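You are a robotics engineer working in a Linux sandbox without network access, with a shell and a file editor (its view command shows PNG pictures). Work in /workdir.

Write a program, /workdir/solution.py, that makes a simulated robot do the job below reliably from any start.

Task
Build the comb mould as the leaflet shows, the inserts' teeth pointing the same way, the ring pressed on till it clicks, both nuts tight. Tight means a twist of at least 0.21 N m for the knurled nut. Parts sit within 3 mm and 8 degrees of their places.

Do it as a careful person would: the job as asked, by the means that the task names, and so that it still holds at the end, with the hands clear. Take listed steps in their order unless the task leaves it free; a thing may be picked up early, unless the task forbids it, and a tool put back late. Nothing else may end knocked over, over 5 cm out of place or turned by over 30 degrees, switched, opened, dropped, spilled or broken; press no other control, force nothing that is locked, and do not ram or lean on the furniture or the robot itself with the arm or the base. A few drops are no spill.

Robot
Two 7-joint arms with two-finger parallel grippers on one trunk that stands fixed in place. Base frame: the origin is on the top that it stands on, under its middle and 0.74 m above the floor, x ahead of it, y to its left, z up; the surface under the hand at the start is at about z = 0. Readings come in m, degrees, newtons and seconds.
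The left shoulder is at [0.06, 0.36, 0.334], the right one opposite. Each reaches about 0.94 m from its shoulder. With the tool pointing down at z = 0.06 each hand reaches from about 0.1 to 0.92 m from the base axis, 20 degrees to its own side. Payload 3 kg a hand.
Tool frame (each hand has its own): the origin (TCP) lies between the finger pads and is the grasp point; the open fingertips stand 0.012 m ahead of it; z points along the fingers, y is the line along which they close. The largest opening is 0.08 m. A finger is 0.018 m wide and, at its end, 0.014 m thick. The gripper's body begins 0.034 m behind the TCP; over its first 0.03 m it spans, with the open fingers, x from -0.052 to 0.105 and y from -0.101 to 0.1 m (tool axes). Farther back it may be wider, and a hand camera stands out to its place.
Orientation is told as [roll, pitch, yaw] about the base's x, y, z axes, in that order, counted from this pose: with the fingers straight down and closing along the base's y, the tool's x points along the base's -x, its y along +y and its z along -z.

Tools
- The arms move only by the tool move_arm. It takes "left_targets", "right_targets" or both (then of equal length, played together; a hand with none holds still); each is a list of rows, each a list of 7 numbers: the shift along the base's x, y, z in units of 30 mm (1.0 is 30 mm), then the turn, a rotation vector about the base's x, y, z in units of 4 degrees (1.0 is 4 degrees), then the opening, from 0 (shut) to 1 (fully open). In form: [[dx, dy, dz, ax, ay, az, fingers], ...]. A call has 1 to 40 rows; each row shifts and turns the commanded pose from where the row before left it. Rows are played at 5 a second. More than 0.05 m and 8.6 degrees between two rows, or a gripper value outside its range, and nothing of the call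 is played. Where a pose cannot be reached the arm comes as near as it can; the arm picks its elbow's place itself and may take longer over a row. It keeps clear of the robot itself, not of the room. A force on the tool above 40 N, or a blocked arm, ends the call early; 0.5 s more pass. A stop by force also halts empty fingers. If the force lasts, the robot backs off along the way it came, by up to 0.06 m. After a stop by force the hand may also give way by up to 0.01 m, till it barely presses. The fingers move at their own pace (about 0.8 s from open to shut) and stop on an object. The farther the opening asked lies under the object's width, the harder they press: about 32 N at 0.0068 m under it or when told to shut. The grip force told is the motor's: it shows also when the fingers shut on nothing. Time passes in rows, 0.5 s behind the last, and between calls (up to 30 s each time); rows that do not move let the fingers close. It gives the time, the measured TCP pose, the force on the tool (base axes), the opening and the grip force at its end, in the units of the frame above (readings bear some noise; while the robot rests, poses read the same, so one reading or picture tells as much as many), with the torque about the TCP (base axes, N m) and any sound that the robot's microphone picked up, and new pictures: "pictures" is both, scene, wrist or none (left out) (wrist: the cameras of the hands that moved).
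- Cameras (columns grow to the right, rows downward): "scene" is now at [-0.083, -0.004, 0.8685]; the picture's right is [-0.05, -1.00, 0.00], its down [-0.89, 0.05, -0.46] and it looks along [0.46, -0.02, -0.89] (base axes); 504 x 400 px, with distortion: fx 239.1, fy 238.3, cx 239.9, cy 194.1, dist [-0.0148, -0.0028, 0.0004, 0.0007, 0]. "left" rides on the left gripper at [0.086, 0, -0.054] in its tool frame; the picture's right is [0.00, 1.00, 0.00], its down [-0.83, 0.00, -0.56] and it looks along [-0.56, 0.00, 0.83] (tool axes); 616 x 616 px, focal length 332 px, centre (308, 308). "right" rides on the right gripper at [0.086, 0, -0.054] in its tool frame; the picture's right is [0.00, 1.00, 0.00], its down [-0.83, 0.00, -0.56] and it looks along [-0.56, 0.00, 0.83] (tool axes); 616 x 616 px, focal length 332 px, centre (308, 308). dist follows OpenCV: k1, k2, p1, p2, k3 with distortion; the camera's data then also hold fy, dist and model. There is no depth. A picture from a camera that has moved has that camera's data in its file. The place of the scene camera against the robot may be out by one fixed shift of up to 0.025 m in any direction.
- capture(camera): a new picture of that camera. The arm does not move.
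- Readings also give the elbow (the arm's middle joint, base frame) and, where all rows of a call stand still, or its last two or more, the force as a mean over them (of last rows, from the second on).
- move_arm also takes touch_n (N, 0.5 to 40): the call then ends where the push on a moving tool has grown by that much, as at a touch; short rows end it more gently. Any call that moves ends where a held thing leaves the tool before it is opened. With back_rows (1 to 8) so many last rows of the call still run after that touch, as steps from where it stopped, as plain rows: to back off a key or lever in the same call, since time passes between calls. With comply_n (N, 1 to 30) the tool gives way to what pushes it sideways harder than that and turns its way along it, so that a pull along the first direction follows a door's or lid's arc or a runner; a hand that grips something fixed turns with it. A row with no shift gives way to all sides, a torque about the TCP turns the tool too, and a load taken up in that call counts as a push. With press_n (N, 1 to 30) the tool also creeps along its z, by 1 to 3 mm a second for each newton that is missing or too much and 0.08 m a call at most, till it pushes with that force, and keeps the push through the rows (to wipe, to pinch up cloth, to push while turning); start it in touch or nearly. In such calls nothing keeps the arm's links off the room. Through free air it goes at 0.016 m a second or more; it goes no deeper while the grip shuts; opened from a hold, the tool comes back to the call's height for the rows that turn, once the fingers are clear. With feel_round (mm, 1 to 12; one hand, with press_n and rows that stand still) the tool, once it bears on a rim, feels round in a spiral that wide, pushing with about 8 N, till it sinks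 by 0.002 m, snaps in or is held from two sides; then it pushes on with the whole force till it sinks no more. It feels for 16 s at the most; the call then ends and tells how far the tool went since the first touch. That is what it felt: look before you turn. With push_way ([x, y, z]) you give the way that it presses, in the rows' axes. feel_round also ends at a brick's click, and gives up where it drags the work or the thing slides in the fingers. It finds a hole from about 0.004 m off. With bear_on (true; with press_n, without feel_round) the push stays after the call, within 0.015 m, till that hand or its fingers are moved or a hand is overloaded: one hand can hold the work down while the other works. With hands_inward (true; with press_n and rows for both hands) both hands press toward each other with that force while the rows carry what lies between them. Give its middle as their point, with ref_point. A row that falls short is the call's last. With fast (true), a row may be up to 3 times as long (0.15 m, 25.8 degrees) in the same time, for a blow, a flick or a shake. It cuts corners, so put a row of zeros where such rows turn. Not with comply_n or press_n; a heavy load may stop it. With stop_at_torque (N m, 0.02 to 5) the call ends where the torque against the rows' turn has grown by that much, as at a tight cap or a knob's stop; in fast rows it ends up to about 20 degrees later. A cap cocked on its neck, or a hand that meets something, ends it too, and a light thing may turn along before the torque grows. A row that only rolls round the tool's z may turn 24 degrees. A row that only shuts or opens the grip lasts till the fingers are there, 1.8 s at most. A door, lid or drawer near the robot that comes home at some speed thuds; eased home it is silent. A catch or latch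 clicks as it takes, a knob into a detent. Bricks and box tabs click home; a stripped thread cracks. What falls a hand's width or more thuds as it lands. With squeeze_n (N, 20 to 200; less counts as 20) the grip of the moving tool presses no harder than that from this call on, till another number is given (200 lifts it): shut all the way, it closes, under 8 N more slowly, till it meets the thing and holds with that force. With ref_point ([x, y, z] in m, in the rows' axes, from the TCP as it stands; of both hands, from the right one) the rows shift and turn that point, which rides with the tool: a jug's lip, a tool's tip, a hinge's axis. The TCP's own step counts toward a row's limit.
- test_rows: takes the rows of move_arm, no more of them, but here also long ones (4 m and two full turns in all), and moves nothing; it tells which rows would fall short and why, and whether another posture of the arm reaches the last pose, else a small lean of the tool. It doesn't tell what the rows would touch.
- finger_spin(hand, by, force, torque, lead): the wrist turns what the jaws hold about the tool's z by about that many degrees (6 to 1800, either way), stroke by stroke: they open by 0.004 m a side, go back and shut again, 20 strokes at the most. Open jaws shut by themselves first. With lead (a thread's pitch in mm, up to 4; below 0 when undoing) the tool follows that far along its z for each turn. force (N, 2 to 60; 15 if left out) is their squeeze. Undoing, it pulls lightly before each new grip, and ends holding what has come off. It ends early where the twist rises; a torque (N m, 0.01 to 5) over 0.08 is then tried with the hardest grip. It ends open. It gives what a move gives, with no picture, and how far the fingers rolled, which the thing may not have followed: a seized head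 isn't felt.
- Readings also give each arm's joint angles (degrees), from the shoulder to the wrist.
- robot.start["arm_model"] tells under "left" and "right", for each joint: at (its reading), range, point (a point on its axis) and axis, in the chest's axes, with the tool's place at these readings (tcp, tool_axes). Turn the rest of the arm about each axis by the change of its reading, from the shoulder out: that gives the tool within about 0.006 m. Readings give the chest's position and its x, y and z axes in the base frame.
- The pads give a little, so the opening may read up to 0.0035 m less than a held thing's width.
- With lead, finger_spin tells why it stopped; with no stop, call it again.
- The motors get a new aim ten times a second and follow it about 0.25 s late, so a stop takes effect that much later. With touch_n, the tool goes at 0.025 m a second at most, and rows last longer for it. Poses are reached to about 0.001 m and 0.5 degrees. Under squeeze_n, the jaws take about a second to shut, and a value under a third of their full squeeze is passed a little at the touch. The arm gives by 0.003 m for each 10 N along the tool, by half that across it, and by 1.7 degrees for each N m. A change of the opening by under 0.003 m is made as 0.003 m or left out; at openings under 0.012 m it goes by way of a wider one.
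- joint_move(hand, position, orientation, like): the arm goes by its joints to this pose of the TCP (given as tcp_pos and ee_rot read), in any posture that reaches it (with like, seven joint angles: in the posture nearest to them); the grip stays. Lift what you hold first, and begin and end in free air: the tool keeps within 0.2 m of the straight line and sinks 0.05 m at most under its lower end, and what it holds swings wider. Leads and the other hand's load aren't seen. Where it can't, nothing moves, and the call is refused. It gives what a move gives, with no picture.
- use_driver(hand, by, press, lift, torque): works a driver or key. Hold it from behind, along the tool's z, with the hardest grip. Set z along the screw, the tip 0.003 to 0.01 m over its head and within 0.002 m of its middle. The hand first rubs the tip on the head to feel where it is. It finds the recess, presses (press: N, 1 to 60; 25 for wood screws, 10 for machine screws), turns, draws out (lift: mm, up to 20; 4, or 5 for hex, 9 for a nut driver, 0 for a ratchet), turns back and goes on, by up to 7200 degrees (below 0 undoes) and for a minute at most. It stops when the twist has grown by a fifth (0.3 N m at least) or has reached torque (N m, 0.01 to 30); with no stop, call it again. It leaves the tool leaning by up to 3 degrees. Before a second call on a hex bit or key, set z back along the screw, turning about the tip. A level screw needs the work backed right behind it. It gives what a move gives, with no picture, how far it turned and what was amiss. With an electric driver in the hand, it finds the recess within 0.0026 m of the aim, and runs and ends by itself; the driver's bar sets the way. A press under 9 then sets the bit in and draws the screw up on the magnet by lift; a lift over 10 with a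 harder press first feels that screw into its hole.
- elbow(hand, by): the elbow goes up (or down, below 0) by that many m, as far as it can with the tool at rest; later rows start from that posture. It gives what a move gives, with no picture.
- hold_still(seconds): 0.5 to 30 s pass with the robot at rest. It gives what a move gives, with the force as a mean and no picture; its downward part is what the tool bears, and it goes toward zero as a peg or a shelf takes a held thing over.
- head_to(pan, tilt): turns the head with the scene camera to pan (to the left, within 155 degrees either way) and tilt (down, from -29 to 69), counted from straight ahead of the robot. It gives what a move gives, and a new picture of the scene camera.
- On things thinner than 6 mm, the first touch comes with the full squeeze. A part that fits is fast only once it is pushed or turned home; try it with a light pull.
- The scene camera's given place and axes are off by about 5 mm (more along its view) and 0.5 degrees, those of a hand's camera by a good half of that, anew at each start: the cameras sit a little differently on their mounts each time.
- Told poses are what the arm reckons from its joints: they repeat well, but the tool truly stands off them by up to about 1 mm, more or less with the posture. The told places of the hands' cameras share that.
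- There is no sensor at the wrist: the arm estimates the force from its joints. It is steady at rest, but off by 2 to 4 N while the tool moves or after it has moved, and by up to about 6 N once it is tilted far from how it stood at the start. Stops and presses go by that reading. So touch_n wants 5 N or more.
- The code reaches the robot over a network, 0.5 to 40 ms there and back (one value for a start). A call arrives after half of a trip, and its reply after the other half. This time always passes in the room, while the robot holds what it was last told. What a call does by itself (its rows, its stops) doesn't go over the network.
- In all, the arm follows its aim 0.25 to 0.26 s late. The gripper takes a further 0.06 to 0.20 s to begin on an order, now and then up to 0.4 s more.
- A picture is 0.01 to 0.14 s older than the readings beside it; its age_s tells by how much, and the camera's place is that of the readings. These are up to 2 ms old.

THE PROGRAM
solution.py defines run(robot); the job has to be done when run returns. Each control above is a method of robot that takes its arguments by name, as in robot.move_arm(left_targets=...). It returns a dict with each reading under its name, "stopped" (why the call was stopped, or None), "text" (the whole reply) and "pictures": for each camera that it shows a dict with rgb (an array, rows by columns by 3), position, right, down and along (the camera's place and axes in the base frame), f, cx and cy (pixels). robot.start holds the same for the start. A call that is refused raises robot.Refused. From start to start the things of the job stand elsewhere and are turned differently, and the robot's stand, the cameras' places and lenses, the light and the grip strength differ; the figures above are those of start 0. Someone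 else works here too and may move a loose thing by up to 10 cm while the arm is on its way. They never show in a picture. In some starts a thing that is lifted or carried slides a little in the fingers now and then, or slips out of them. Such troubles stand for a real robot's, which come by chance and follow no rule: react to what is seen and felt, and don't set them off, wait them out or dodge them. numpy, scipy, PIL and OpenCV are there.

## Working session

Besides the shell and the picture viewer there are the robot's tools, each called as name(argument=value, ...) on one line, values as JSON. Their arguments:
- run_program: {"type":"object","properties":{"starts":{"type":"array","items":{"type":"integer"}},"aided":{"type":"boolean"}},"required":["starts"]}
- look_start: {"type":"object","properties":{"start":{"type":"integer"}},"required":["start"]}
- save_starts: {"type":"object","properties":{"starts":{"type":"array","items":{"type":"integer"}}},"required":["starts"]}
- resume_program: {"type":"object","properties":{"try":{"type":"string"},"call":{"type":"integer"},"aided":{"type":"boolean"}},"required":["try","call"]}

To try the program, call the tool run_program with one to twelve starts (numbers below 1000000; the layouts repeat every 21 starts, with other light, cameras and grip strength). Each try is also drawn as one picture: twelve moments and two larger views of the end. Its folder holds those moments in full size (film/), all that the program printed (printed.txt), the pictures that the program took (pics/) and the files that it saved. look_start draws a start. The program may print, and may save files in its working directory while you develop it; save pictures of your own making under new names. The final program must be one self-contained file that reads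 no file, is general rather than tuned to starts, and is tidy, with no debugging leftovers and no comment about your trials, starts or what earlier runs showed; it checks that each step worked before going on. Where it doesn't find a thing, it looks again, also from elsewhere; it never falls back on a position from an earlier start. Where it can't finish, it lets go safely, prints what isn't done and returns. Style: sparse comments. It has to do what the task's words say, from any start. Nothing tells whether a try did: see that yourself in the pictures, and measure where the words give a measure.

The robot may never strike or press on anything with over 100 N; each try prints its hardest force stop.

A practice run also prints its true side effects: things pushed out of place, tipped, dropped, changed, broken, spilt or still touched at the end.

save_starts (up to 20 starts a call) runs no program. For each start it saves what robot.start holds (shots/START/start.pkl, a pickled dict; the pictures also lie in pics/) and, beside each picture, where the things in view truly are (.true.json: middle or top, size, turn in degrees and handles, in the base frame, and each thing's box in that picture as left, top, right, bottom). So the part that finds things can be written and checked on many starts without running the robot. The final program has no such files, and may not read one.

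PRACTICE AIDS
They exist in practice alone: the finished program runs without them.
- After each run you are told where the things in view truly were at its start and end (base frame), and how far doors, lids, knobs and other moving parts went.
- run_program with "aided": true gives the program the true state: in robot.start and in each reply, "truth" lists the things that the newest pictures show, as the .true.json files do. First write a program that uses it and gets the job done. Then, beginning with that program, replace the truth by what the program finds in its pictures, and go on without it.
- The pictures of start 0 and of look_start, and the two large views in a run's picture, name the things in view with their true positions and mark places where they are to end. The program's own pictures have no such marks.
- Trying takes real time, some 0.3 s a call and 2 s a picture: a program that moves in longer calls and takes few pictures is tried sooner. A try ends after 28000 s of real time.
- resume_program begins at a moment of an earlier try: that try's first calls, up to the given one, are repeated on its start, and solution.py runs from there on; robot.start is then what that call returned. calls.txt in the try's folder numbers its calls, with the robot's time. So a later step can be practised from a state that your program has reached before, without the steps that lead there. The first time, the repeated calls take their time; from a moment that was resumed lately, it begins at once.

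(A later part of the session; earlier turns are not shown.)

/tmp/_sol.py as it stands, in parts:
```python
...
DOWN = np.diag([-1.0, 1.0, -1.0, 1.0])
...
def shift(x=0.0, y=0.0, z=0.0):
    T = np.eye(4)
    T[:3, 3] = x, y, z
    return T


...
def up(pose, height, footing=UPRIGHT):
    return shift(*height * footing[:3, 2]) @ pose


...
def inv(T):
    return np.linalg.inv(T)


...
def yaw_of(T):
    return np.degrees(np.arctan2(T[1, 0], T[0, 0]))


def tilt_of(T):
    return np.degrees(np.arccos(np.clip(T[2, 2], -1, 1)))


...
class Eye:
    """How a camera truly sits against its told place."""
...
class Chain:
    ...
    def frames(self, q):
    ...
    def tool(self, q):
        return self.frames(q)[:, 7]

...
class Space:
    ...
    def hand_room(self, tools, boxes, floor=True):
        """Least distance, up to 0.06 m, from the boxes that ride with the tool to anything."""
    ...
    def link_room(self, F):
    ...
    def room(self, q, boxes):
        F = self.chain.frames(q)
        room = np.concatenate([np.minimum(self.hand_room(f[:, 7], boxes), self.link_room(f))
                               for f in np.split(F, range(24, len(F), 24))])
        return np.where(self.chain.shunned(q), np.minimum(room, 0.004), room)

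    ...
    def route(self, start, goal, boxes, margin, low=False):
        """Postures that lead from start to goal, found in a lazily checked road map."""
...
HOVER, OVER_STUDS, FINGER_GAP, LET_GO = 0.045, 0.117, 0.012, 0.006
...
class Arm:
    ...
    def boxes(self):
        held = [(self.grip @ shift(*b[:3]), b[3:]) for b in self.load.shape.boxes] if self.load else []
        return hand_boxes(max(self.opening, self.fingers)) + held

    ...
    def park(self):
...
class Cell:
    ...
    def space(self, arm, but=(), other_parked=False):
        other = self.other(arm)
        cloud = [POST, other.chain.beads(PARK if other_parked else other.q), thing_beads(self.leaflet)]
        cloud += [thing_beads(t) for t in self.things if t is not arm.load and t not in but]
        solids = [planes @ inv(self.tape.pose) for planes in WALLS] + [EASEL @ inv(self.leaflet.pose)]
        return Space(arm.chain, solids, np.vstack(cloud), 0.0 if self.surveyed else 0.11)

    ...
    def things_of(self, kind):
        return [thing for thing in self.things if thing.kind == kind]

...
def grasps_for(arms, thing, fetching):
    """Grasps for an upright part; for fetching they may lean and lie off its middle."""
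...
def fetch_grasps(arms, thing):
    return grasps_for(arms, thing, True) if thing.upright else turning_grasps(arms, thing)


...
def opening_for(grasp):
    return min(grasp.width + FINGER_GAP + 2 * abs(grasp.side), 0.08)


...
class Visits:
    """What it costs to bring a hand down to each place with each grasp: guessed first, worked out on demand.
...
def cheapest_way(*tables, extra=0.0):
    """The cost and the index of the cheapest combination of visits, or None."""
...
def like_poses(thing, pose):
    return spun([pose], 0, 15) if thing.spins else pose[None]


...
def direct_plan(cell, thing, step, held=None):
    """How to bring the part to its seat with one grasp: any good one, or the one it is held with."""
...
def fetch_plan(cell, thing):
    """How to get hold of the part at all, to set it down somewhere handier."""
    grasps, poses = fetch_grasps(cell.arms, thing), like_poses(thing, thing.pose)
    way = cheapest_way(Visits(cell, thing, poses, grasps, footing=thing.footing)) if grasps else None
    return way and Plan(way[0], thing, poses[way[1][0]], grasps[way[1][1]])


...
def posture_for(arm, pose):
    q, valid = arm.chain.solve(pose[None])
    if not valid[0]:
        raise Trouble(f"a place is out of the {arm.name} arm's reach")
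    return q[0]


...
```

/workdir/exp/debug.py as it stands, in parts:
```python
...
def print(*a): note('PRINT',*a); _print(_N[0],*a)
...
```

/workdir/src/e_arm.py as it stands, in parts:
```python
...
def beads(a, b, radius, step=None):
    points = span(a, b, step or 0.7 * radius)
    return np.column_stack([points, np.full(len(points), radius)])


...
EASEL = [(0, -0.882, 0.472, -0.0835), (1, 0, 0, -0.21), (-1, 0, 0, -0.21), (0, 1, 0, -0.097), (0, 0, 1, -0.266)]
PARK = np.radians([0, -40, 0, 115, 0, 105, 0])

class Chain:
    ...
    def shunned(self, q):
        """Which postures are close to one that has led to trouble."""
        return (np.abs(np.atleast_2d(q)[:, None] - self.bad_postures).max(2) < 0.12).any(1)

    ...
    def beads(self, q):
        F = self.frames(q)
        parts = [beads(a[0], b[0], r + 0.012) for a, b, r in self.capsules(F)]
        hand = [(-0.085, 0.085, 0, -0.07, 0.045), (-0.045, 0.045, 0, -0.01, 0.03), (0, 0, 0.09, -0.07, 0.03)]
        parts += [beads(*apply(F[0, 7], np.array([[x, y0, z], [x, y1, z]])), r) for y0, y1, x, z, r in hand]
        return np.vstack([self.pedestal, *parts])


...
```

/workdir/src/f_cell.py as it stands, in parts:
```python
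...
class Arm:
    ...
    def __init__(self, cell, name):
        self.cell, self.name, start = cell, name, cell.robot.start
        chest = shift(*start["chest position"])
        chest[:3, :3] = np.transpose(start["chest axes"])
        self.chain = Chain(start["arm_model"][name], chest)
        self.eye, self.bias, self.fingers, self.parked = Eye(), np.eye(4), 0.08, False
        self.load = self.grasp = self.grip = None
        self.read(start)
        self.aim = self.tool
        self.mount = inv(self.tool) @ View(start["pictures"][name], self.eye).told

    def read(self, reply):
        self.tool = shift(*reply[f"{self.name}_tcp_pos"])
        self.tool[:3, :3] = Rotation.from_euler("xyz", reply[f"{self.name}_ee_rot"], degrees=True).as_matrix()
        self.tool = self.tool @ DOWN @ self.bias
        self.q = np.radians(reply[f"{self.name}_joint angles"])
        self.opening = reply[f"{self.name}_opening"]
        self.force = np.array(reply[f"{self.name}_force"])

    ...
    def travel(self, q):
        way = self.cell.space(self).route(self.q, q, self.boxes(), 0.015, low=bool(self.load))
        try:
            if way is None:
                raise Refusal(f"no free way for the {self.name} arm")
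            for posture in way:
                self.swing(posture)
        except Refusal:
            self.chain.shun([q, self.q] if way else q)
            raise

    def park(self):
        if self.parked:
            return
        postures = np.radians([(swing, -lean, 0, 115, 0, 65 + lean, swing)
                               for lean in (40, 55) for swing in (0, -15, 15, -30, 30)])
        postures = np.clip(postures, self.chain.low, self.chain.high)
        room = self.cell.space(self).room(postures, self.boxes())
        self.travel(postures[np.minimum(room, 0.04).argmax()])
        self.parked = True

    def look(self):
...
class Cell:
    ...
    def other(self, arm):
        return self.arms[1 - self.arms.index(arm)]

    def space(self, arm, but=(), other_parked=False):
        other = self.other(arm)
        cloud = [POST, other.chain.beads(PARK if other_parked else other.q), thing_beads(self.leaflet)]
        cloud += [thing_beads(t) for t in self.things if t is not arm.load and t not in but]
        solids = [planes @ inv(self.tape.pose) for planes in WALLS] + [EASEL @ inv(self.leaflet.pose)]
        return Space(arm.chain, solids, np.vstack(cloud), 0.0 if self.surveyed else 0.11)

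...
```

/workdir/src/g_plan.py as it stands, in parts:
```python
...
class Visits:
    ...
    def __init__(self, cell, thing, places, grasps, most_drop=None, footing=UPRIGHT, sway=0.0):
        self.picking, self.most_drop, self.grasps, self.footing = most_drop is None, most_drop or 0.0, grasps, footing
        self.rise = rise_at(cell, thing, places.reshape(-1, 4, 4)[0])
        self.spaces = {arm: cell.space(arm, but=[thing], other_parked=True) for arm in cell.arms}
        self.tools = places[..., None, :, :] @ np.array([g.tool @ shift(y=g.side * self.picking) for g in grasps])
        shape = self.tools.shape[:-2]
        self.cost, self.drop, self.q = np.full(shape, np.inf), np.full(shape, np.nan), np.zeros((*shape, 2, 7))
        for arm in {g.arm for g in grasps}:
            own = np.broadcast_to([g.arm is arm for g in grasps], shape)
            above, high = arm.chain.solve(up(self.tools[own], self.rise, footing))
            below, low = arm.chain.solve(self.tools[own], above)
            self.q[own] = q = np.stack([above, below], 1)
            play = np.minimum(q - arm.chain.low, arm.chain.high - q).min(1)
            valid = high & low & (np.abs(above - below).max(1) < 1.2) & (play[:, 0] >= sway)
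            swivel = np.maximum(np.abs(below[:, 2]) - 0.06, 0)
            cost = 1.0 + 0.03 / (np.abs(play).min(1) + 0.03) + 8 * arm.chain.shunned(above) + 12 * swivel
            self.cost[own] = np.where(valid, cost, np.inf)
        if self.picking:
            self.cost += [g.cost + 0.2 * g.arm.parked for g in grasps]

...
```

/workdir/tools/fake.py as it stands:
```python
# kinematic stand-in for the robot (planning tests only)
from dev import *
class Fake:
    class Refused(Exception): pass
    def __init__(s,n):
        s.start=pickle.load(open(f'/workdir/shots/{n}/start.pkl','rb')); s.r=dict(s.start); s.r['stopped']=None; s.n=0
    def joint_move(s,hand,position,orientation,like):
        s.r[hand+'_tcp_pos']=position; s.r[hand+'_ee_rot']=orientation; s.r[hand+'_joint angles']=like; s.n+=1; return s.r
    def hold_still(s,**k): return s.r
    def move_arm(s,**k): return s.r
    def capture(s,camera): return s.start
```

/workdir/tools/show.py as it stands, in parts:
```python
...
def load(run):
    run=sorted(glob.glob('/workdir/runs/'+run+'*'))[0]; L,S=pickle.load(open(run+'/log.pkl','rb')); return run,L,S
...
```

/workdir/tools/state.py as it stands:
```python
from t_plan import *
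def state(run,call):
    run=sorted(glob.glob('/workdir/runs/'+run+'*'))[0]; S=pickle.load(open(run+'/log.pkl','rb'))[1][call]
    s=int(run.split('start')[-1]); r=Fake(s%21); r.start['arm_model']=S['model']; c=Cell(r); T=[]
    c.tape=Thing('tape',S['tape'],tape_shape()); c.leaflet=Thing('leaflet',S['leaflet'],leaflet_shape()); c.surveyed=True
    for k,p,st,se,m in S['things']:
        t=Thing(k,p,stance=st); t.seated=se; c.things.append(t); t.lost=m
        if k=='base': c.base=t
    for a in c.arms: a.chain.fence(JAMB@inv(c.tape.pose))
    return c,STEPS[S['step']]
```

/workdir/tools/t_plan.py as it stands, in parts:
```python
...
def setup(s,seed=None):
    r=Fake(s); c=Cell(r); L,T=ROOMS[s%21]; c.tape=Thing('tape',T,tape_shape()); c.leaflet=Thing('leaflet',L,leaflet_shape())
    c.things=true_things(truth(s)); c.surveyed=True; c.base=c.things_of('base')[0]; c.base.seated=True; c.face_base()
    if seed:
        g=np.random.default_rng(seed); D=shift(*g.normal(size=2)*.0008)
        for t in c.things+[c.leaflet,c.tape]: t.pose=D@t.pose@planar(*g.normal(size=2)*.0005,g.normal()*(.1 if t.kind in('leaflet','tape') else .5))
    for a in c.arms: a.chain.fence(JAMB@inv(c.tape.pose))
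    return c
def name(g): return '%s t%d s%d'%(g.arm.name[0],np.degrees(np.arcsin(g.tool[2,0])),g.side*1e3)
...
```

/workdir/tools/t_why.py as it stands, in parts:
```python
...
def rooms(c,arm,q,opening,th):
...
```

View /workdir/runs/043_start151/film.png

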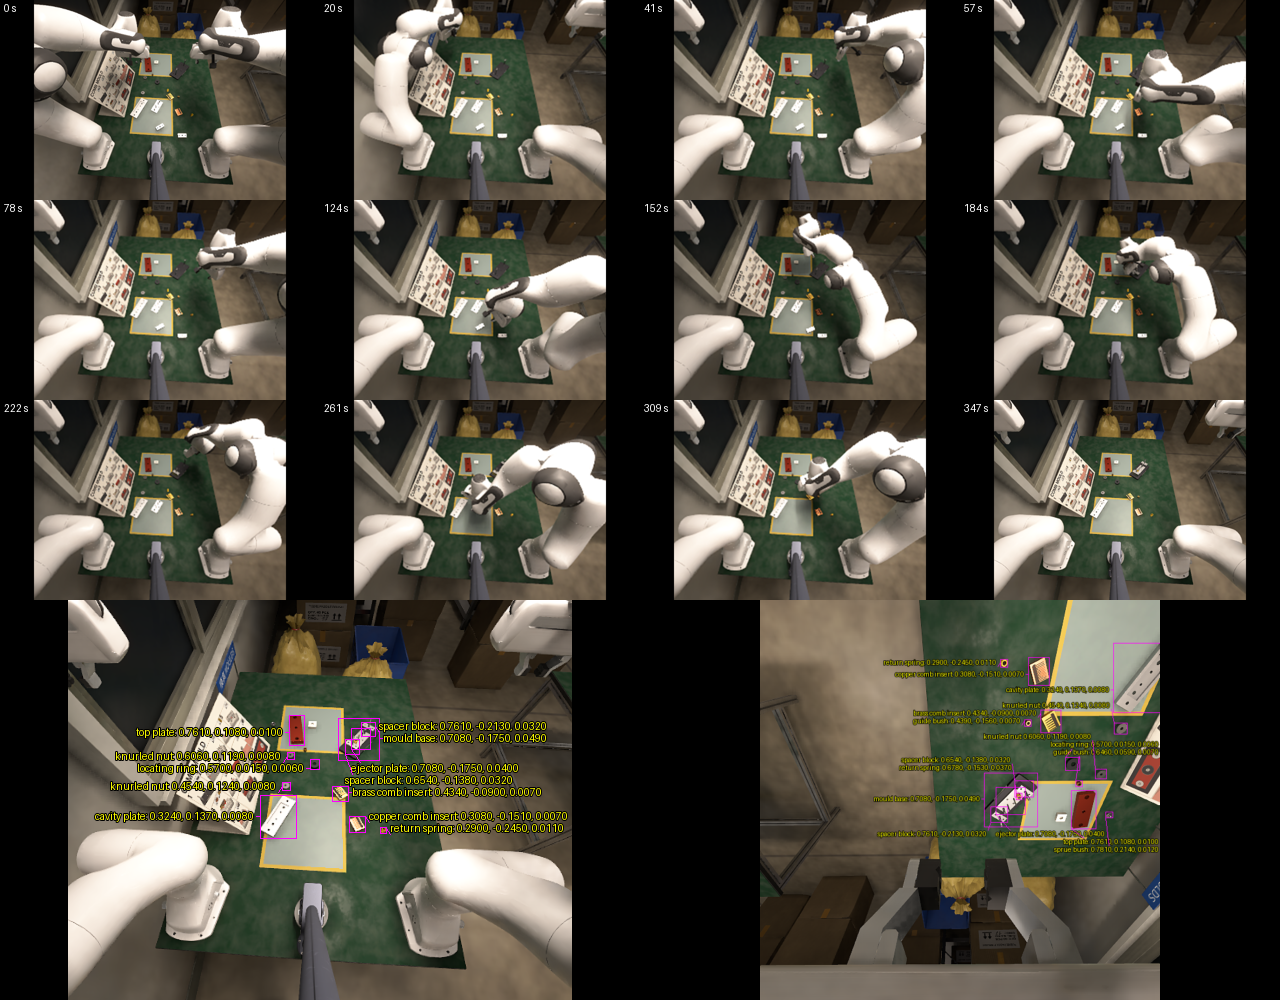

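```bash
cd /workdir/tools && cat > t_tmp.py <<'EOF'
from state import *
np.set_printoptions(precision=1,suppress=True,linewidth=150)
c,step=state('043_start151',237)
L,R=c.arms
th=[t for t in c.things_of('spring') if not t.seated][0]
L.park(); R.park()
print(np.degrees(L.q),np.degrees(R.q),np.degrees(L.chain.high[0]))
d=direct_plan(c,th,step); print('direct',d and (d.cost,d.grasp.arm.name))
f=fetch_plan(c,th); print(f.cost,f.grasp.arm.name)
pose=up(f.pose@f.grasp.tool,HOVER); q=posture_for(L,pose); print(np.degrees(q))
sp=c.space(L); print(sp.room(np.array([L.q,q]),L.boxes()))
Q=np.linspace(L.q,q,20); F=L.chain.frames(Q); print(sp.hand_room(F[:,7],L.boxes())*1e3, sp.link_room(F)*1e3)
print(sp.route(L.q,q,L.boxes(),.015))
for y in (0,90,180,270):
  g=grasps_for([R],th,True); V=Visits(c,th,like_poses(th,th.pose),g); print(cheapest_way(V)); break
EOF
python t_tmp.py; cat t_plan.py | head -40; grep -n "left_joint\|joint angles" -r ../runs/043_start151/printed.txt | head -2
```

```text
[ 15. -40.   0. 115.   0. 105.  15.] [  0. -40.   0. 115.   0. 105.   0.] 160.0
direct None
0.6834481145812962 left
[  69.2   38.4   -0.   104.3   -0.    37.3 -140.4]
[0. 0.]
[60.  60.  60.  60.  60.  60.  60.  60.  60.  60.  60.  60.  60.  60.  60.  60.  60.  60.  60.  46.4] [ 9.1  9.8 12.9 18.5 26.6 36.9 49.5 53.7 38.  56.3 60.  60.  60.  60.  60.  60.  60.  60.  60.  53.9]
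[array([ 0.6, -0.2, -0. ,  1.7, -0. ,  1.6, -0.3]), array([ 1.2,  0.7, -0. ,  1.8, -0. ,  0.7, -2.5])]
(np.float64(1.4974386013583576), (np.int64(4), np.int64(18)))
from fake import *
ROOMS=pickle.load(open('/workdir/shots/rooms.pkl','rb'))
def setup(s,seed=None):
    r=Fake(s); c=Cell(r); L,T=ROOMS[s%21]; c.tape=Thing('tape',T,tape_shape()); c.leaflet=Thing('leaflet',L,leaflet_shape())
    c.things=true_things(truth(s)); c.surveyed=True; c.base=c.things_of('base')[0]; c.base.seated=True; c.face_base()
    if seed:
        g=np.random.default_rng(seed); D=shift(*g.normal(size=2)*.0008)
        for t in c.things+[c.leaflet,c.tape]: t.pose=D@t.pose@planar(*g.normal(size=2)*.0005,g.normal()*(.1 if t.kind in('leaflet','tape') else .5))
    for a in c.arms: a.chain.fence(JAMB@inv(c.tape.pose))
    return c
def name(g): return '%s t%d s%d'%(g.arm.name[0],np.degrees(np.arcsin(g.tool[2,0])),g.side*1e3)
if __name__=='__main__':
  for s in sys.argv[1:]:
    c=setup(*map(int,s.split(':'))); out='';t0=time.time()
    for step in STEPS:
        T=[t for t in c.things if t.kind==step.kind and not t.seated]; seat=seat_of(c,step)
        if not T: th=Thing(step.kind,seat); c.things.append(th); th.seated=True; continue
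        th=T[0]; t1=time.time()
        p=direct_plan(c,th,step)
        if not p or p.cost>DEAR:
            f=fetch_plan(c,th)
            out+=' [%s %s'%(step.kind[:4],th.pose[:2,3])+(' (%.1f)'%p.cost if p else '')
            if not f:
                try: g,w=shove_plan(c,th); out+=' SHOVE %s %s'%(name(g),w); th.pose=shift(*w)@th.pose; f=fetch_plan(c,th)
                except TypeError: pass
            if f:
                out+=' %s %.1f'%(name(f.grasp),f.cost); g=f.grasp._replace(side=0); th.pose=f.pose
                th.pose=resting_place(c,th,g); out+=' -> %s'%th.pose[:2,3]
                p=direct_plan(c,th,step)
            else: out+=' NOFETCH'; p=None
            out+=']'
        if p: out+=' %s:%s%.1f'%(step.kind[:4],p.grasp.arm.name[0],p.cost)+('d%d'%(p.drop*1e3) if p.drop else '')
        else: out+=' NONE'
        if time.time()-t1>6: out+='(%ds)'%(time.time()-t1)
        th.pose=seat; th.seated=True
    print(s,out,round(time.time()-t0),flush=True)
```

```bash
cd /workdir/tools && cat > t_tmp.py <<'EOF'
from state import *
np.set_printoptions(precision=0,suppress=True,linewidth=170)
for s in range(21):
  c=setup(s)
  for a in c.arms:
    P=np.radians([(swing, -lean, 0, 115, 0, 65 + lean, swing) for lean in (40, 55,25) for swing in (0, -15, 15, -30, 30)])
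    P=np.clip(P,a.chain.low,a.chain.high); r=c.space(a,other_parked=True).room(P,a.boxes())*1e3
    if r[0]<40: print(s,a.name,r,round(np.degrees(a.chain.high[0])), (inv(c.tape.pose)@shift(*a.chain.shoulder))[:2,3]*1e3)
EOF
python t_tmp.py; ls ../runs/043_start151/pics | tail -3; cat ../runs/043_start151/pics/$(ls ../runs/043_start151/pics | grep json | tail -1) | head -c 600
```

```text
0 left [  -8.  -36.   11. -108.  -18.   -8.  -28.   -8.  -43.  -54.   23.  -66.   32. -166.   23.] 160 [-420.  325.]
1 left [  -8.  -60.   11. -108.  -18.   10.  -25.   -8.  -31.  -54.   23.  -66.   32. -166.   22.] 160 [-471.  325.]
3 left [  -7.  -59.   11. -107.  -18.   10.  -25.   -8.  -30.  -54.   23.  -66.   32. -165.   23.] 160 [-471.  325.]
4 left [  -9.  -61.   10. -108.  -19.    9.  -26.   -9.  -31.  -55.   22.  -66.   31. -166.   22.] 160 [-470.  325.]
5 left [  -7.  -37.   11. -107.  -17.   -7.  -27.   -7.  -42.  -53.   24.  -65.   32. -165.   23.] 160 [-421.  324.]
7 left [  -9.  -61.   10. -109.  -19.    9.  -25.   -8.  -32.  -54.   22.  -67.   31. -166.   22.] 160 [-470.  325.]
8 left [  -8.  -60.   10. -108.  -19.   10.  -25.   -9.  -31.  -55.   23.  -66.   31. -166.   22.] 160 [-471.  325.]
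9 left [  -7.  -59.   11. -107.  -18.   10.  -26.   -8.  -30.  -54.   24.  -65.   32. -165.   23.] 160 [-470.  325.]
11 left [  -8.  -36.   10. -108.  -18.   -8.  -29.   -8.  -43.  -54.   23.  -66.   31. -166.   22.] 160 [-419.  325.]
14 left [  23.  -36.   10. -108.    4.   -8.  -26.   -9.  -43.  -19.   23.  -66.   31. -165.   29.] 18 [-369.  326.]
17 left [  24.  -36.   11. -107.    3.   -7.  -26.   -8.  -42.  -19.   24.  -66.   32. -165.   29.] 19 [-371.  325.]
18 left [  -7.  -59.   12. -107.  -17.   11.  -25.   -7.  -30.  -53.   24.  -65.   33. -165.   24.] 160 [-470.  324.]
19 left [  -9.  -60.   10. -108.  -19.    9.  -27.   -9.  -31.  -55.   23.  -66.   31. -166.   22.] 160 [-469.  325.]
20 left [ -10.  -62.    9. -109.  -20.    8.  -26.  -10.  -33.  -56.   21.  -67.   30. -167.   21.] 160 [-470.  326.]
263_right.png
266_right.json
266_right.png
{"position": [0.6594, -0.08, 0.2069], "right": [0.5738, 0.819, -0.0011], "down": [0.6778, -0.4742, 0.5619], "along": [0.4596, -0.3232, -0.8272], "f": 332.0, "cx": 308.0, "cy": 308.0, "age_s": 0.016}
```

```bash
cd /workdir/tools && cat > t_tmp.py <<'EOF'
from state import *
np.set_printoptions(precision=0,suppress=True,linewidth=170)
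for s in (0,1,14):
  c=setup(s); a=c.arms[0]; print(s)
  for lean,fore in ((30,75),(25,75),(25,60),(20,75),(20,60),(20,45),(15,60)):
    P=np.radians([(swing, -lean, 0, lean+fore, 0, 180-fore, swing) for swing in (0,5,10,15,20,25,30)])
    P=np.clip(P,a.chain.low,a.chain.high); r=c.space(a,other_parked=True).room(P,a.boxes())*1e3
    print(lean,fore,r,a.chain.tool(P)[3,:3,3]*1e3,round(tilt_of(a.chain.tool(P)[3]@DOWN)))
print(np.degrees(a.chain.low),np.degrees(a.chain.high))
EOF
python t_tmp.py
```

```text
0
30 75 [23. 38. 31. 25. 19. 13.  9.] [399. 269. 621.] 0
25 75 [23. 40. 36. 32. 28. 25. 23.] [426. 262. 628.] 0
25 60 [12. 17. 34. 32. 28. 25. 23.] [369. 277. 712.] 0
20 75 [23. 43. 41. 39. 38. 37. 37.] [453. 255. 631.] 0
20 60 [23. 40. 41. 39. 38. 37. 37.] [397. 270. 716.] 0
20 45 [-7.  9. 25. 39. 38. 37. 37.] [321. 290. 782.] 0
15 60 [23. 43. 44. 40. 35. 31. 27.] [424. 262. 717.] 0
1
30 75 [-8. 15. 31. 24. 18. 13.  8.] [399. 269. 621.] 0
25 75 [20. 25. 36. 32. 28. 25. 22.] [426. 262. 627.] 0
25 60 [-8. 13. 34. 32. 28. 25. 22.] [370. 277. 712.] 0
20 75 [23. 43. 41. 39. 38. 37. 36.] [453. 255. 631.] 0
20 60 [-8. 15. 39. 39. 38. 37. 36.] [397. 270. 716.] 0
20 45 [-8.  9. 25. 39. 38. 37. 36.] [321. 290. 782.] 0
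15 60 [18. 23. 43. 46. 47. 49. 51.] [424. 262. 717.] 0
14
30 75 [23. 37. 30. 24. 20. 20. 20.] [399. 269. 621.] 0
25 75 [23. 40. 35. 31. 29. 29. 29.] [426. 262. 627.] 0
25 60 [23. 37. 35. 31. 29. 29. 29.] [370. 277. 712.] 0
20 75 [23. 25. 21. 16. 13. 13. 13.] [453. 255. 631.] 0
20 60 [23. 25. 21. 16. 13. 13. 13.] [397. 270. 716.] 0
20 45 [13. 19. 21. 16. 13. 13. 13.] [321. 290. 782.] 0
15 60 [2. 2. 2. 3. 3. 3. 3.] [424. 262. 717.] 0
[-160.  -95. -160.   33. -160.  -29. -205.] [ 18.  95. 160. 170. 160. 175. 115.]
```

```bash
cd /workdir && python - <<'EOF'
import re
def sub(f,a,b):
    s=open(f).read(); assert s.count(a)==1,(f,a,s.count(a)); open(f,'w').write(s.replace(a,b))
sub('src/e_arm.py',"PARK = np.radians([0, -40, 0, 115, 0, 105, 0])","""PARKS = np.radians([(swing, -lean, 0, 75 + lean, 0, 105, swing)
                    for lean in (40, 25, 55) for swing in (0, 8, -8, 15, -15, 30, -30)])""")
sub('src/f_cell.py',"""        if self.parked:
            return
        postures = np.radians([(swing, -lean, 0, 115, 0, 65 + lean, swing)
                               for lean in (40, 55) for swing in (0, -15, 15, -30, 30)])
        postures = np.clip(postures, self.chain.low, self.chain.high)
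        room = self.cell.space(self).room(postures, self.boxes())
        self.travel(postures[np.minimum(room, 0.04).argmax()])
        self.parked = True
""","""        if not self.parked:
            postures = np.clip(PARKS, self.chain.low, self.chain.high)
            self.rest = postures[np.minimum(self.cell.space(self).room(postures, self.boxes()), 0.04).argmax()]
            self.travel(self.rest)
            self.parked = True
""")
sub('src/f_cell.py',"""        self.eye, self.bias, self.fingers, self.parked = Eye(), np.eye(4), 0.08, False
""","""        self.eye, self.bias, self.fingers = Eye(), np.eye(4), 0.08
        self.rest, self.parked = PARKS[0], False
""")
sub('src/f_cell.py',"beads(PARK if other_parked","beads(other.rest if other_parked")
sub('src/f_cell.py',"""        way = self.cell.space(self).route(self.q, q, self.boxes(), 0.015, low=bool(self.load))
""","""        space, boxes, low = self.cell.space(self), self.boxes(), bool(self.load)
        way = space.route(self.q, q, boxes, 0.015, low) or space.route(self.q, q, boxes, 0.007, low)
""")
sub('src/g_plan.py',"""            cost = 1.0 + 0.03 / (np.abs(play).min(1) + 0.03) + 8 * arm.chain.shunned(above) + 12 * swivel
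""","""            trouble = 8 * arm.chain.shunned(above) + 0.4 * len(arm.chain.bad_postures)
            cost = 1.0 + 0.03 / (np.abs(play).min(1) + 0.03) + 12 * swivel + trouble
""")
EOF
grep -n "PARK" src/* tools/*.py exp/*.py | cut -c1-120; grep -h "recognise" runs/04[012]*/notes.txt | grep -E "180," | grep -E "^[0-9]+ [0-9]+s recognise (top|cavity|ring|nut|ejector|brass|copper|sprue)" | python -c "
import sys,re
for l in sys.stdin:
    k=l.split()[3]; g=eval(l[l.index('['):])
    if g[0][0] and g[1][1]>0.5 and abs(g[0][3][0]-g[1][3][0])<8 and abs(g[0][3][1]-g[1][3][1])<8: print(k,g[0][1:3],g[1][1:3])
" | sort | column -c 160
```

```text
src/e_arm.py:59:PARKS = np.radians([(swing, -lean, 0, 75 + lean, 0, 105, swing)
src/f_cell.py:26:        self.rest, self.parked = PARKS[0], False
src/f_cell.py:124:            postures = np.clip(PARKS, self.chain.low, self.chain.high)
tools/t_ref.py:5:    clouds=dict(post=POST,oped=other.chain.pedestal,oarm=other.chain.beads(PARK)[len(other.chain.pedest
tools/t_why.py:5:    clouds=dict(post=POST,oped=other.chain.pedestal,oarm=other.chain.beads(PARK)[len(other.chain.pedest
exp/null.py:11:    c.arms[1].swing(PARK)bash: column: command not found
```

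```bash
cd /workdir && sed -i 's/beads(PARK)/beads(other.rest)/' tools/t_why.py && grep -h "recognise" runs/04[0123]*/notes.txt | grep -E "180," | grep -E "^[0-9]+ [0-9]+s recognise (top|cavity|ring|nut|ejector|brass|copper|sprue)" | python -c "
import sys,re
o=[]
for l in sys.stdin:
    k=l.split()[3]; g=eval(l[l.index('['):])
    if g[0][0] and g[1][1]>0.5 and abs(g[0][3][0]-g[1][3][0])<8 and abs(g[0][3][1]-g[1][3][1])<8: o.append('%s %s/%s %s/%s'%(k,*g[0][1:3],*g[1][1:3]))
print(' | '.join(sorted(o)))
"; cat tools/plan_all.sh; (cd tools; timeout 560 bash plan_all.sh > /tmp/plan.txt 2>&1; cut -c1-260 /tmp/plan.txt | grep -cE "NONE|NOFETCH"; wc -l /tmp/plan.txt)
```

```text
brass 1.03/0 0.79/180 | brass 1.05/0 0.9/0 | brass 1.06/0 0.85/180 | brass 1.07/0 0.86/180 | brass 1.09/0 0.87/180 | cavity 0.73/180 0.73/180 | cavity 0.79/0 0.58/180 | cavity 0.82/0 0.67/180 | cavity 0.83/0 0.7/180 | cavity 0.84/180 0.55/0 | cavity 0.85/0 0.69/180 | cavity 0.86/0 0.69/180 | cavity 0.86/0 0.73/180 | cavity 0.86/0 0.73/180 | cavity 0.87/180 0.58/0 | cavity 0.9/0 0.72/180 | cavity 0.91/0 0.75/180 | cavity 0.92/0 0.75/180 | cavity 0.93/0 0.78/180 | cavity 0.94/0 0.79/180 | copper 0.73/180 0.62/180 | copper 1.01/0 0.79/180 | copper 1.05/0 0.9/0 | copper 1.06/0 0.84/180 | copper 1.06/0 0.84/180 | copper 1.08/0 0.86/180 | copper 1.1/0 0.89/180 | ejector 0.51/89 0.51/89 | ejector 0.8/0 0.77/180 | nut 0.96/0 0.52/180 | ring 0.86/0 0.53/180 | ring 0.93/0 0.61/180 | ring 0.93/0 0.61/180 | sprue 0.76/0 0.52/180 | sprue 0.77/0 0.52/180 | sprue 0.8/0 0.56/180 | top 0.79/0 0.73/180 | top 0.82/180 0.79/0 | top 0.88/0 0.79/180 | top 0.88/0 0.83/180 | top 0.9/0 0.81/180 | top 0.9/0 0.84/180 | top 0.91/180 0.88/0 | top 0.91/180 0.89/0 | top 0.91/180 0.89/0 | top 0.91/180 0.89/0 | top 0.91/180 0.89/0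 | top 0.92/180 0.89/0 | top 0.95/0 0.86/180 | top 0.99/0 0.95/180
cd /workdir/tools; python -c "import dev"; (OMP_NUM_THREADS=1 python t_plan.py 0 1 2 3 4 5 6 7 8 9 10 > /tmp/p1.txt 2>&1 &  sleep 2; OMP_NUM_THREADS=1 python t_plan.py 11 12 13 14 15 16 17 18 19 20 > /tmp/p2.txt 2>&1; wait); cat /tmp/p1.txt /tmp/p2.txt | sed -E 's/ [a-z]{3,4}:[lr][0-9.]+(t[0-9]+)?(d[0-9]+)?//g' | cut -c1-420
0
21 /tmp/plan.txt
```

```bash
cd /workdir && grep -h "SLIP at" runs/0[234]*/notes.txt | python -c "
import sys,re
import numpy as np
R=[]
for l in sys.stdin:
    m=re.findall(r'\[([^\]]*)\]',l)
    if len(m)>1: R.append(tuple(np.array(m[1].split(),float).round()))
R=np.array(sorted(set(R))); print(len(R))
d=np.hypot(np.maximum(abs(R[:,0])-95,0),np.maximum(abs(R[:,1])-45,0))
for r,x in sorted(zip(R.tolist(),d),key=lambda a:a[1]): print(r[2],round(x),end=' | ')
"; grep -h "SLIP at" -B3 runs/043*/notes.txt | grep -E "held|SLIP" | cut -c1-110
```

```text
47
114.0 0 | 31.0 0 | 119.0 0 | 121.0 3 | 99.0 27 | 98.0 30 | 85.0 30 | 102.0 32 | 188.0 42 | 116.0 45 | 73.0 57 | 189.0 65 | 82.0 69 | 51.0 73 | 45.0 80 | 57.0 91 | 45.0 98 | 43.0 99 | 46.0 100 | 69.0 104 | 46.0 106 | 45.0 106 | 45.0 110 | 53.0 112 | 80.0 114 | 71.0 114 | 85.0 120 | 43.0 124 | 42.0 129 | 45.0 143 | 97.0 146 | 45.0 147 | 44.0 148 | 45.0 156 | 45.0 162 | 43.0 169 | 45.0 182 | 58.0 201 | 43.0 217 | 76.0 224 | 65.0 229 | 73.0 231 | 45.0 285 | 45.0 301 | 45.0 323 | 46.0 335 | 44.0 370 | 367 511s held 37.8 38
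369 515s stopped joint_move {} stopped (right hand): the held thing left the tool; the commanded pose is now t
369 515s SLIP at [436.  194.3 113.7] in base [-25.5  -9.1 113.5] 515
686 901s held 29 30
688 905s stopped joint_move {} stopped (right hand): the held thing left the tool; the commanded pose is now t
688 905s SLIP at [355.3 117.6 115.9] in base [ 50.6 -90.4 115.5] 905
150 226s held 50 50
152 229s stopped joint_move {} stopped (right hand): the held thing left the tool; the commanded pose is now t
152 229s SLIP at [421.2 -12.   84.3] in base [-110.   -71.2   84.8] 229
794 1274s held 28.7 30
796 1278s stopped joint_move {} stopped (left hand): the held thing left the tool; the commanded pose is now t
796 1278s SLIP at [693.7 170.1  80.2] in base [127.7 154.4  80.4] 1.28e+03
565 764s held 39.9 42
566 765s stopped move_arm {} stopped in row 4 (left hand): the held thing left the tool; the commanded pose is
566 765s SLIP at [ 147.8 -277.6   44.6] in base [ 173.2 -407.3   44.3] 765
574 750s held 41.1 42
575 751s stopped move_arm {} stopped in row 4 (right hand): the held thing left the tool; the commanded pose i
575 751s SLIP at [309.8  67.2  45.9] in base [ 110.9 -144.    45.9] 751
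110 171s held 23.5 24
111 172s stopped move_arm {} stopped in row 4 (left hand): the held thing left the tool; the commanded pose is
111 172s SLIP at [288.9 358.8  45.2] in base [-202.6  192.5   45.4] 172
517 655s held 20.3 22
518 656s stopped move_arm {} stopped in row 4 (left hand): the held thing left the tool; the commanded pose is
518 656s SLIP at [422.7 -74.6  44.8] in base [205.3  -3.5  44.8] 656
```

```bash
cd /workdir && for s in 45 46 54 57 63 61; do echo "# $s"; grep -E "SLIP|FOUND|CLEAR|PRINT|==|checkpoint" runs/042_start$s/notes.txt | awk '/SLIP/{b=""} {b=b"\n"$0} END{print b}' | cut -c1-100 | grep -vE "CLEAR [a-z]|fetch" | head -5; ls runs/042_start$s/stock* | tail -1; done; cat tools/t_why.py
```

```text
# 45

287 432s SLIP test spring [-39.5  27.5 117. ] 0.0521
287 432s PRINT Trying again: the spring was let go.
287 432s checkpoint spring
302 454s FOUND spring stance 0 lean 3 [-41.2  20.7  26.6]
runs/042_start45/stock_0302.pkl
# 46

263 409s SLIP test spring [-104.9   -5.3  117. ] 0.133
263 409s PRINT Trying again: the spring was let go.
263 409s checkpoint spring
273 423s FOUND spring stance 0 lean 3 [-88.3  -2.6  16. ]
runs/042_start46/stock_0273.pkl
# 54

272 426s SLIP test ejector [ 42.5 -31.5 117. ] 0.0836
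272 426s PRINT Trying again: the ejector was let go.
272 426s checkpoint ejector
285 441s FOUND ejector stance 0 lean 26 [ 41.4 -55.4  11.1]
runs/042_start54/stock_0285.pkl
# 57

873 1305s SLIP at [377.3 167.   99. ] in base [ 15.  -71.8  98.7] 1.31e+03
873 1305s PRINT Trying again: the sprue slipped out.
874 1306s checkpoint sprue
887 1321s FOUND sprue stance 129 lean 0 [ -9.3 -59.7  -0.8]
runs/042_start57/stock_0887.pkl
# 63

397 597s SLIP test cavity [102.2  37.1 117. ] 0.0845
397 597s PRINT Trying again: the cavity was let go.
397 597s checkpoint cavity
415 628s FOUND cavity stance 90 lean 31 [84.4 62.8  4.5]
runs/042_start63/stock_0415.pkl
# 61

1236 2094s SLIP test nut [ 17.3 -35.8 117. ] 0.128
1236 2094s PRINT Trying again: the nut was let go.
1236 2094s checkpoint nut
1343 2303s == nut direct right 3.3 0
runs/042_start61/stock_1458.pkl
from t_plan import *
def rooms(c,arm,q,opening,th):
    F=arm.chain.frames(q); out={}
    other=c.other(arm)
    clouds=dict(post=POST,oped=other.chain.pedestal,oarm=other.chain.beads(other.rest)[len(other.chain.pedestal):],own=arm.chain.pedestal,leaf=thing_beads(c.leaflet))
    for t in c.things:
        if t is not th: clouds[t.kind+str(id(t)%10)]=thing_beads(t)
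    for n,cl in clouds.items():
        for k,(a,b,r) in enumerate(arm.chain.capsules(F)):
            if k>=(7 if n=='own' else 2): out[n,'c%d'%k]=(segment_distance(a,b,cl[:,:3])-cl[:,3]).min()-r
        for k,(T,h) in enumerate(hand_boxes(opening)):
            out[n,'h%d'%k]=(box_distance(F[:,7]@T,h,cl[:,:3])-cl[:,3]).min()
    return [(k,round(float(v)*1e3)) for k,v in sorted(out.items(),key=lambda x:x[1])[:3]]
def why(s,kind,xy,top=8):
    c=setup(s); th=min([t for t in c.things if t.kind==kind],key=lambda t:np.linalg.norm(t.pose[:2,3]-xy))
    print(s,kind,th.pose[:2,3]*1e3,round(yaw_of(th.pose)))
    G=[g for g in grasps_for(c.arms,th,True) if not g.side]; P=like_poses(th,th.pose); V=Visits(c,th,P,G); R=[]
    for k in np.argwhere(np.isfinite(V.cost)):
        k=tuple(k); g=V.grasps[k[-1]]
        r=rooms(c,g.arm,V.q[k],opening_for(g),th)
        R.append((r[0][1],name(g),round(yaw_of(V.tools[k]@DOWN)),r))
    for r in sorted(R,key=lambda r:-r[0])[:top]: print('  ',*r[1:])
    return c,th
if __name__=='__main__':
    why(0,'copper',(.143,.202)); why(10,'ring',(.15,-.28))
```

```bash
cd /workdir/tools && python stock.py 042_start45:302 042_start46:273 042_start54:285 042_start57:887 042_start63:415 042_start50:341; grep -E "FOUND|PRINT|==|recognise nut|see nut" ../runs/042_start61/notes.txt | tail -14 | cut -c1-200
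```

```text
042_start45:302 spring False [([0.487, 0.038, 0.037], 0), ([0.518, -0.092, 0.011], 0)]
042_start46:273 spring False [([0.634, -0.128, 0.027], 0), ([0.29, -0.245, 0.011], 0)]
042_start54:285 ejector False [([0.382, 0.105, 0.033], 26)]
042_start57:887 sprue False [([0.388, 0.192, 0.013], 129)]
042_start63:415 cavity False [([0.601, 0.091, 0.028], 59)]
042_start50:341 ejector False [([0.471, -0.053, 0.014], 122)]
1199 2011s PRINT Trying again: the nut was let go.
1214 2039s recognise nut [('+', 0.96, 0, [528, -60, 0]), ('', 0.52, 180, [528, -60, 1]), ('', 0.41, 89, [470, 10, 14])]
1214 2039s FOUND nut stance 0 lean 0 [-30.7 -83.3  -0.4]
1214 2039s == nut direct right 1.8 0
1230 2085s see nut 0.78 [ 457.4 -189.3    0.4]
1236 2094s PRINT Trying again: the nut was let go.
1251 2119s recognise nut [('', 0.44, 89, [475, 22, 18]), ('', 0.43, 89, [648, 16, 16]), ('', 0.4, 89, [619, 57, 15])]
1286 2202s recognise nut [('', 0.35, 89, [616, 60, 16]), ('', 0.33, 89, [533, -13, 26]), ('', 0.31, 89, [491, 58, 16])]
1343 2303s recognise nut [('', 0.43, 89, [535, 46, 26]), ('', 0.42, 0, [62, 274, 0]), ('', 0.4, 89, [530, 56, 27])]
1343 2303s == nut direct right 3.3 0
1357 2352s see nut 0.69 [529.  -59.9  -0.1]
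1458 2692s recognise nut [('+', 0.5, 89, [527, 57, 37]), ('', 0.47, 89, [507, 58, 18]), ('', 0.47, 89, [595, 57, 28])]
1458 2692s FOUND nut stance 90 lean 3 [-34.1  34.1  36.4]
1458 2692s PRINT no hand
```

View /workdir/v/a.jpg

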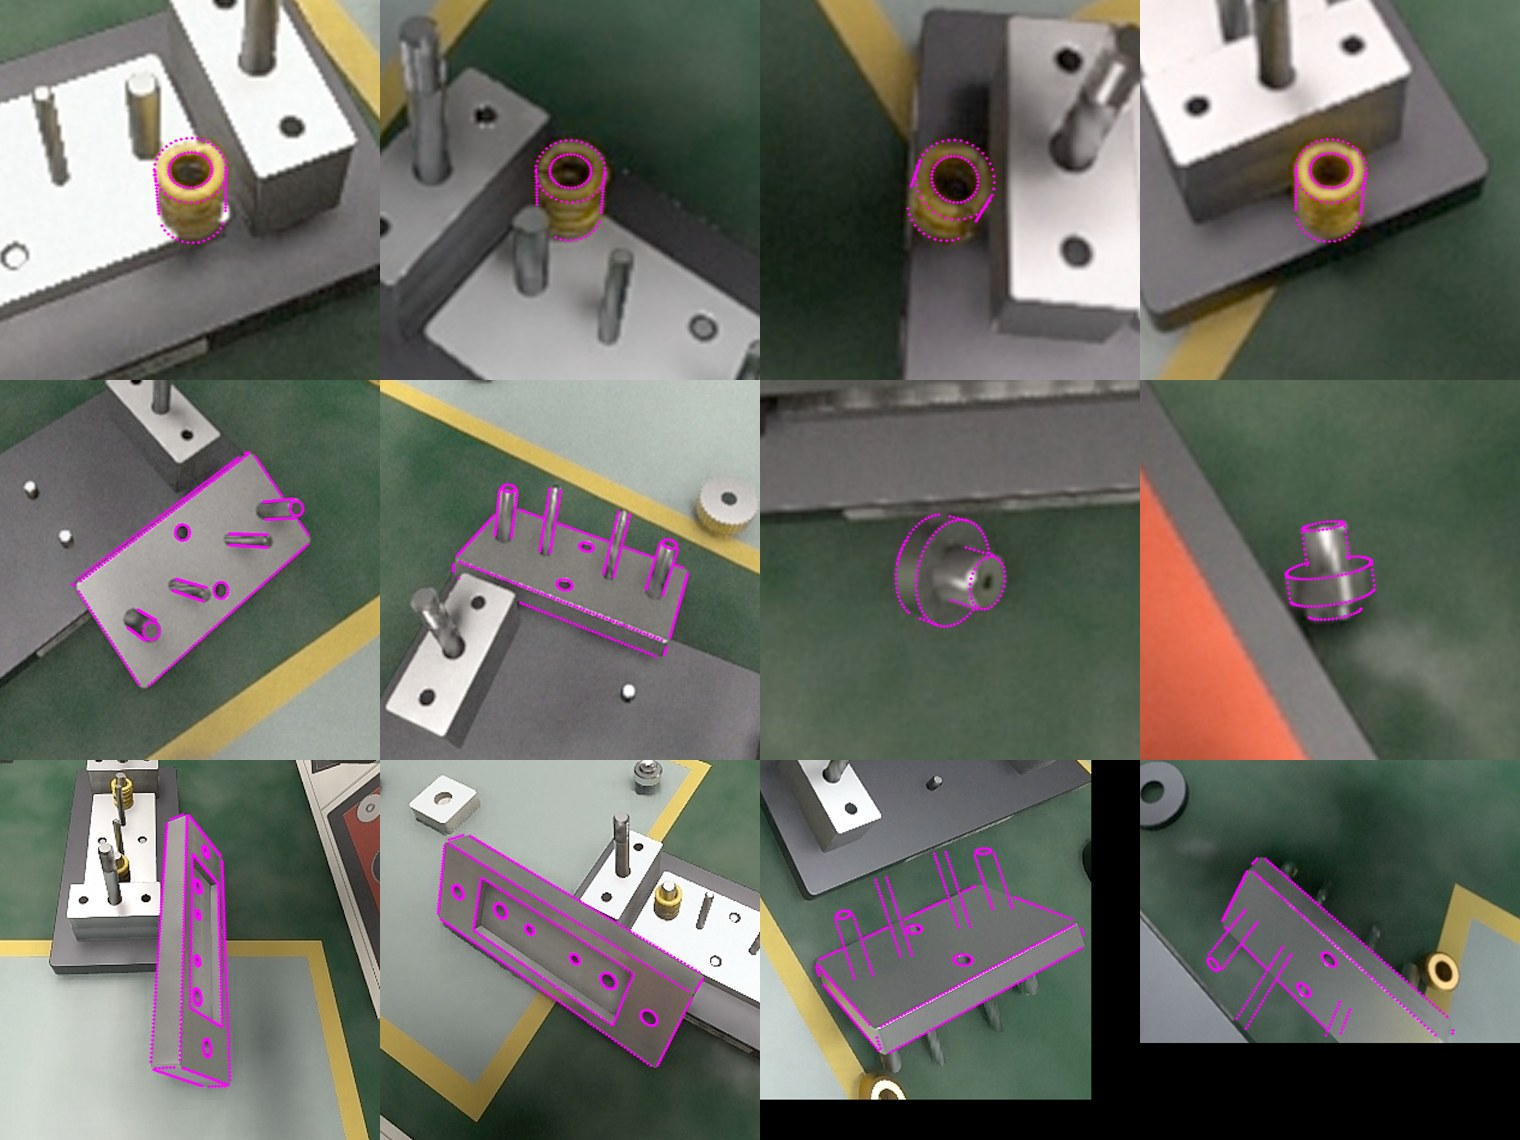

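```bash
cd /workdir/tools && cat > t_hard.py <<'EOF'
from state import *
from t_why import rooms
np.set_printoptions(precision=1,suppress=True,linewidth=170)
def hard(run,call):
    d=pickle.load(open(glob.glob('/workdir/runs/%s*/stock_%04d.pkl'%(run,call))[0],'rb'))
    S=pickle.load(open(glob.glob('/workdir/runs/%s*/log.pkl'%run)[0],'rb'))[1]
    c,step=state(run,max(k for k in S if k<call))
    k,p,st,lost=d['after'][0]; th=[t for t in c.things if t.lost and t.kind==k][0]; th.pose,th.stance,th.lost=p,st,False
    for a in c.arms: a.park()
    return c,step,th
CASES=[('042_start45',302),('042_start46',273),('042_start54',285),('042_start57',887),('042_start63',415)]
def explain(c,th,G,P,top=4,**k):
    V=Visits(c,th,P,G,footing=th.footing); R=[]
    for k in np.argwhere(np.isfinite(V.cost)):
        k=tuple(k); g=V.grasps[k[-1]]
        r=rooms(c,g.arm,V.q[k],opening_for(g),th)
        R.append((r[0][1],name(g),round(yaw_of(inv(c.base.pose)@V.tools[k]@DOWN)),r))
    print('  grasps',len(G),'reachable',len(R))
    for r in sorted(R,key=lambda r:-r[0])[:top]: print('  ',*r[1:])
if __name__=='__main__':
  for run,call in CASES:
    c,step,th=hard(run,call); print(run,th.kind,(inv(c.base.pose)@th.footing)[:3,3]*1e3,c.base.pose[:2,3],round(yaw_of(c.base.pose)))
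    explain(c,th,fetch_grasps(c.arms,th),like_poses(th,th.pose))
EOF
time python t_hard.py
```

```text
042_start45 spring [-41.2  20.7  26.6] [0.5 0. ] -8
  grasps 108 reachable 2249
   l t14 s-9 6 [(('ejector4', 'h0'), 7), (('spacer4', 'h1'), 9), (('spacer4', 'h0'), 10)]
   r t14 s-9 6 [(('ejector4', 'h0'), 7), (('spacer4', 'h1'), 9), (('spacer4', 'h0'), 10)]
   l t25 s-9 6 [(('ejector4', 'h0'), 7), (('spacer4', 'h1'), 8), (('spacer4', 'h0'), 9)]
   r t25 s-9 6 [(('ejector4', 'h0'), 7), (('spacer4', 'h1'), 8), (('spacer4', 'h0'), 9)]
042_start46 spring [-88.3  -2.6  16. ] [ 0.7 -0.2] -35
  grasps 108 reachable 1887
   r t35 s-9 156 [(('base4', 'h1'), 12), (('base4', 'h0'), 13), (('base4', 'h4'), 18)]
   l t45 s-9 156 [(('base4', 'h1'), 11), (('base4', 'h0'), 12), (('ejector4', 'h0'), 21)]
   r t45 s-9 156 [(('base4', 'h1'), 11), (('base4', 'h0'), 12), (('ejector4', 'h0'), 21)]
   l t52 s-9 155 [(('base4', 'h1'), 11), (('base4', 'h0'), 13), (('ejector4', 'h0'), 22)]
042_start54 ejector [ 41.4 -55.4  11.1] [0.3 0.2] 8
  grasps 228 reachable 197
   l t14 s0 7 [(('base4', 'h4'), 10), (('base4', 'h1'), 12), (('nut2', 'h2'), 12)]
   l t14 s9 7 [(('base4', 'h4'), 10), (('nut2', 'h2'), 12), (('nut2', 'h0'), 17)]
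   l t14 s-9 7 [(('base4', 'h4'), 10), (('nut2', 'h2'), 11), (('nut2', 'h0'), 12)]
   r t14 s0 7 [(('base4', 'h4'), 10), (('base4', 'h1'), 12), (('nut2', 'h2'), 12)]
042_start57 sprue [ -9.3 -59.7  -0.8] [0.4 0.2] -87
  grasps 528 reachable 436
   l t51 s0 -24 [(('top0', 'h4'), -23), (('copper4', 'h4'), -23), (('brass2', 'h4'), -18)]
   l t51 s-9 -24 [(('top0', 'h4'), -23), (('copper4', 'h4'), -23), (('brass2', 'h4'), -18)]
   r t51 s0 -24 [(('top0', 'h4'), -23), (('copper4', 'h4'), -23), (('brass2', 'h4'), -18)]
   r t51 s-9 -24 [(('top0', 'h4'), -23), (('copper4', 'h4'), -23), (('brass2', 'h4'), -18)]
042_start63 cavity [84.4 62.8  4.5] [0.5 0. ] 2
  grasps 516 reachable 414
   l t0 s-9 -177 [(('spacer0', 'h4'), -5), (('spacer0', 'h3'), -5), (('base2', 'h5'), -5)]
   r t0 s-9 -177 [(('spacer0', 'h4'), -5), (('spacer0', 'h3'), -5), (('base2', 'h5'), -5)]
   l t0 s-9 -171 [(('spacer0', 'h1'), -5), (('base2', 'h5'), -5), (('spacer0', 'h3'), -3)]
   r t0 s-9 -171 [(('spacer0', 'h1'), -5), (('base2', 'h5'), -5), (('spacer0', 'h3'), -3)]
real	1m39.084s
user	1m38.806s
sys	0m0.303s
```

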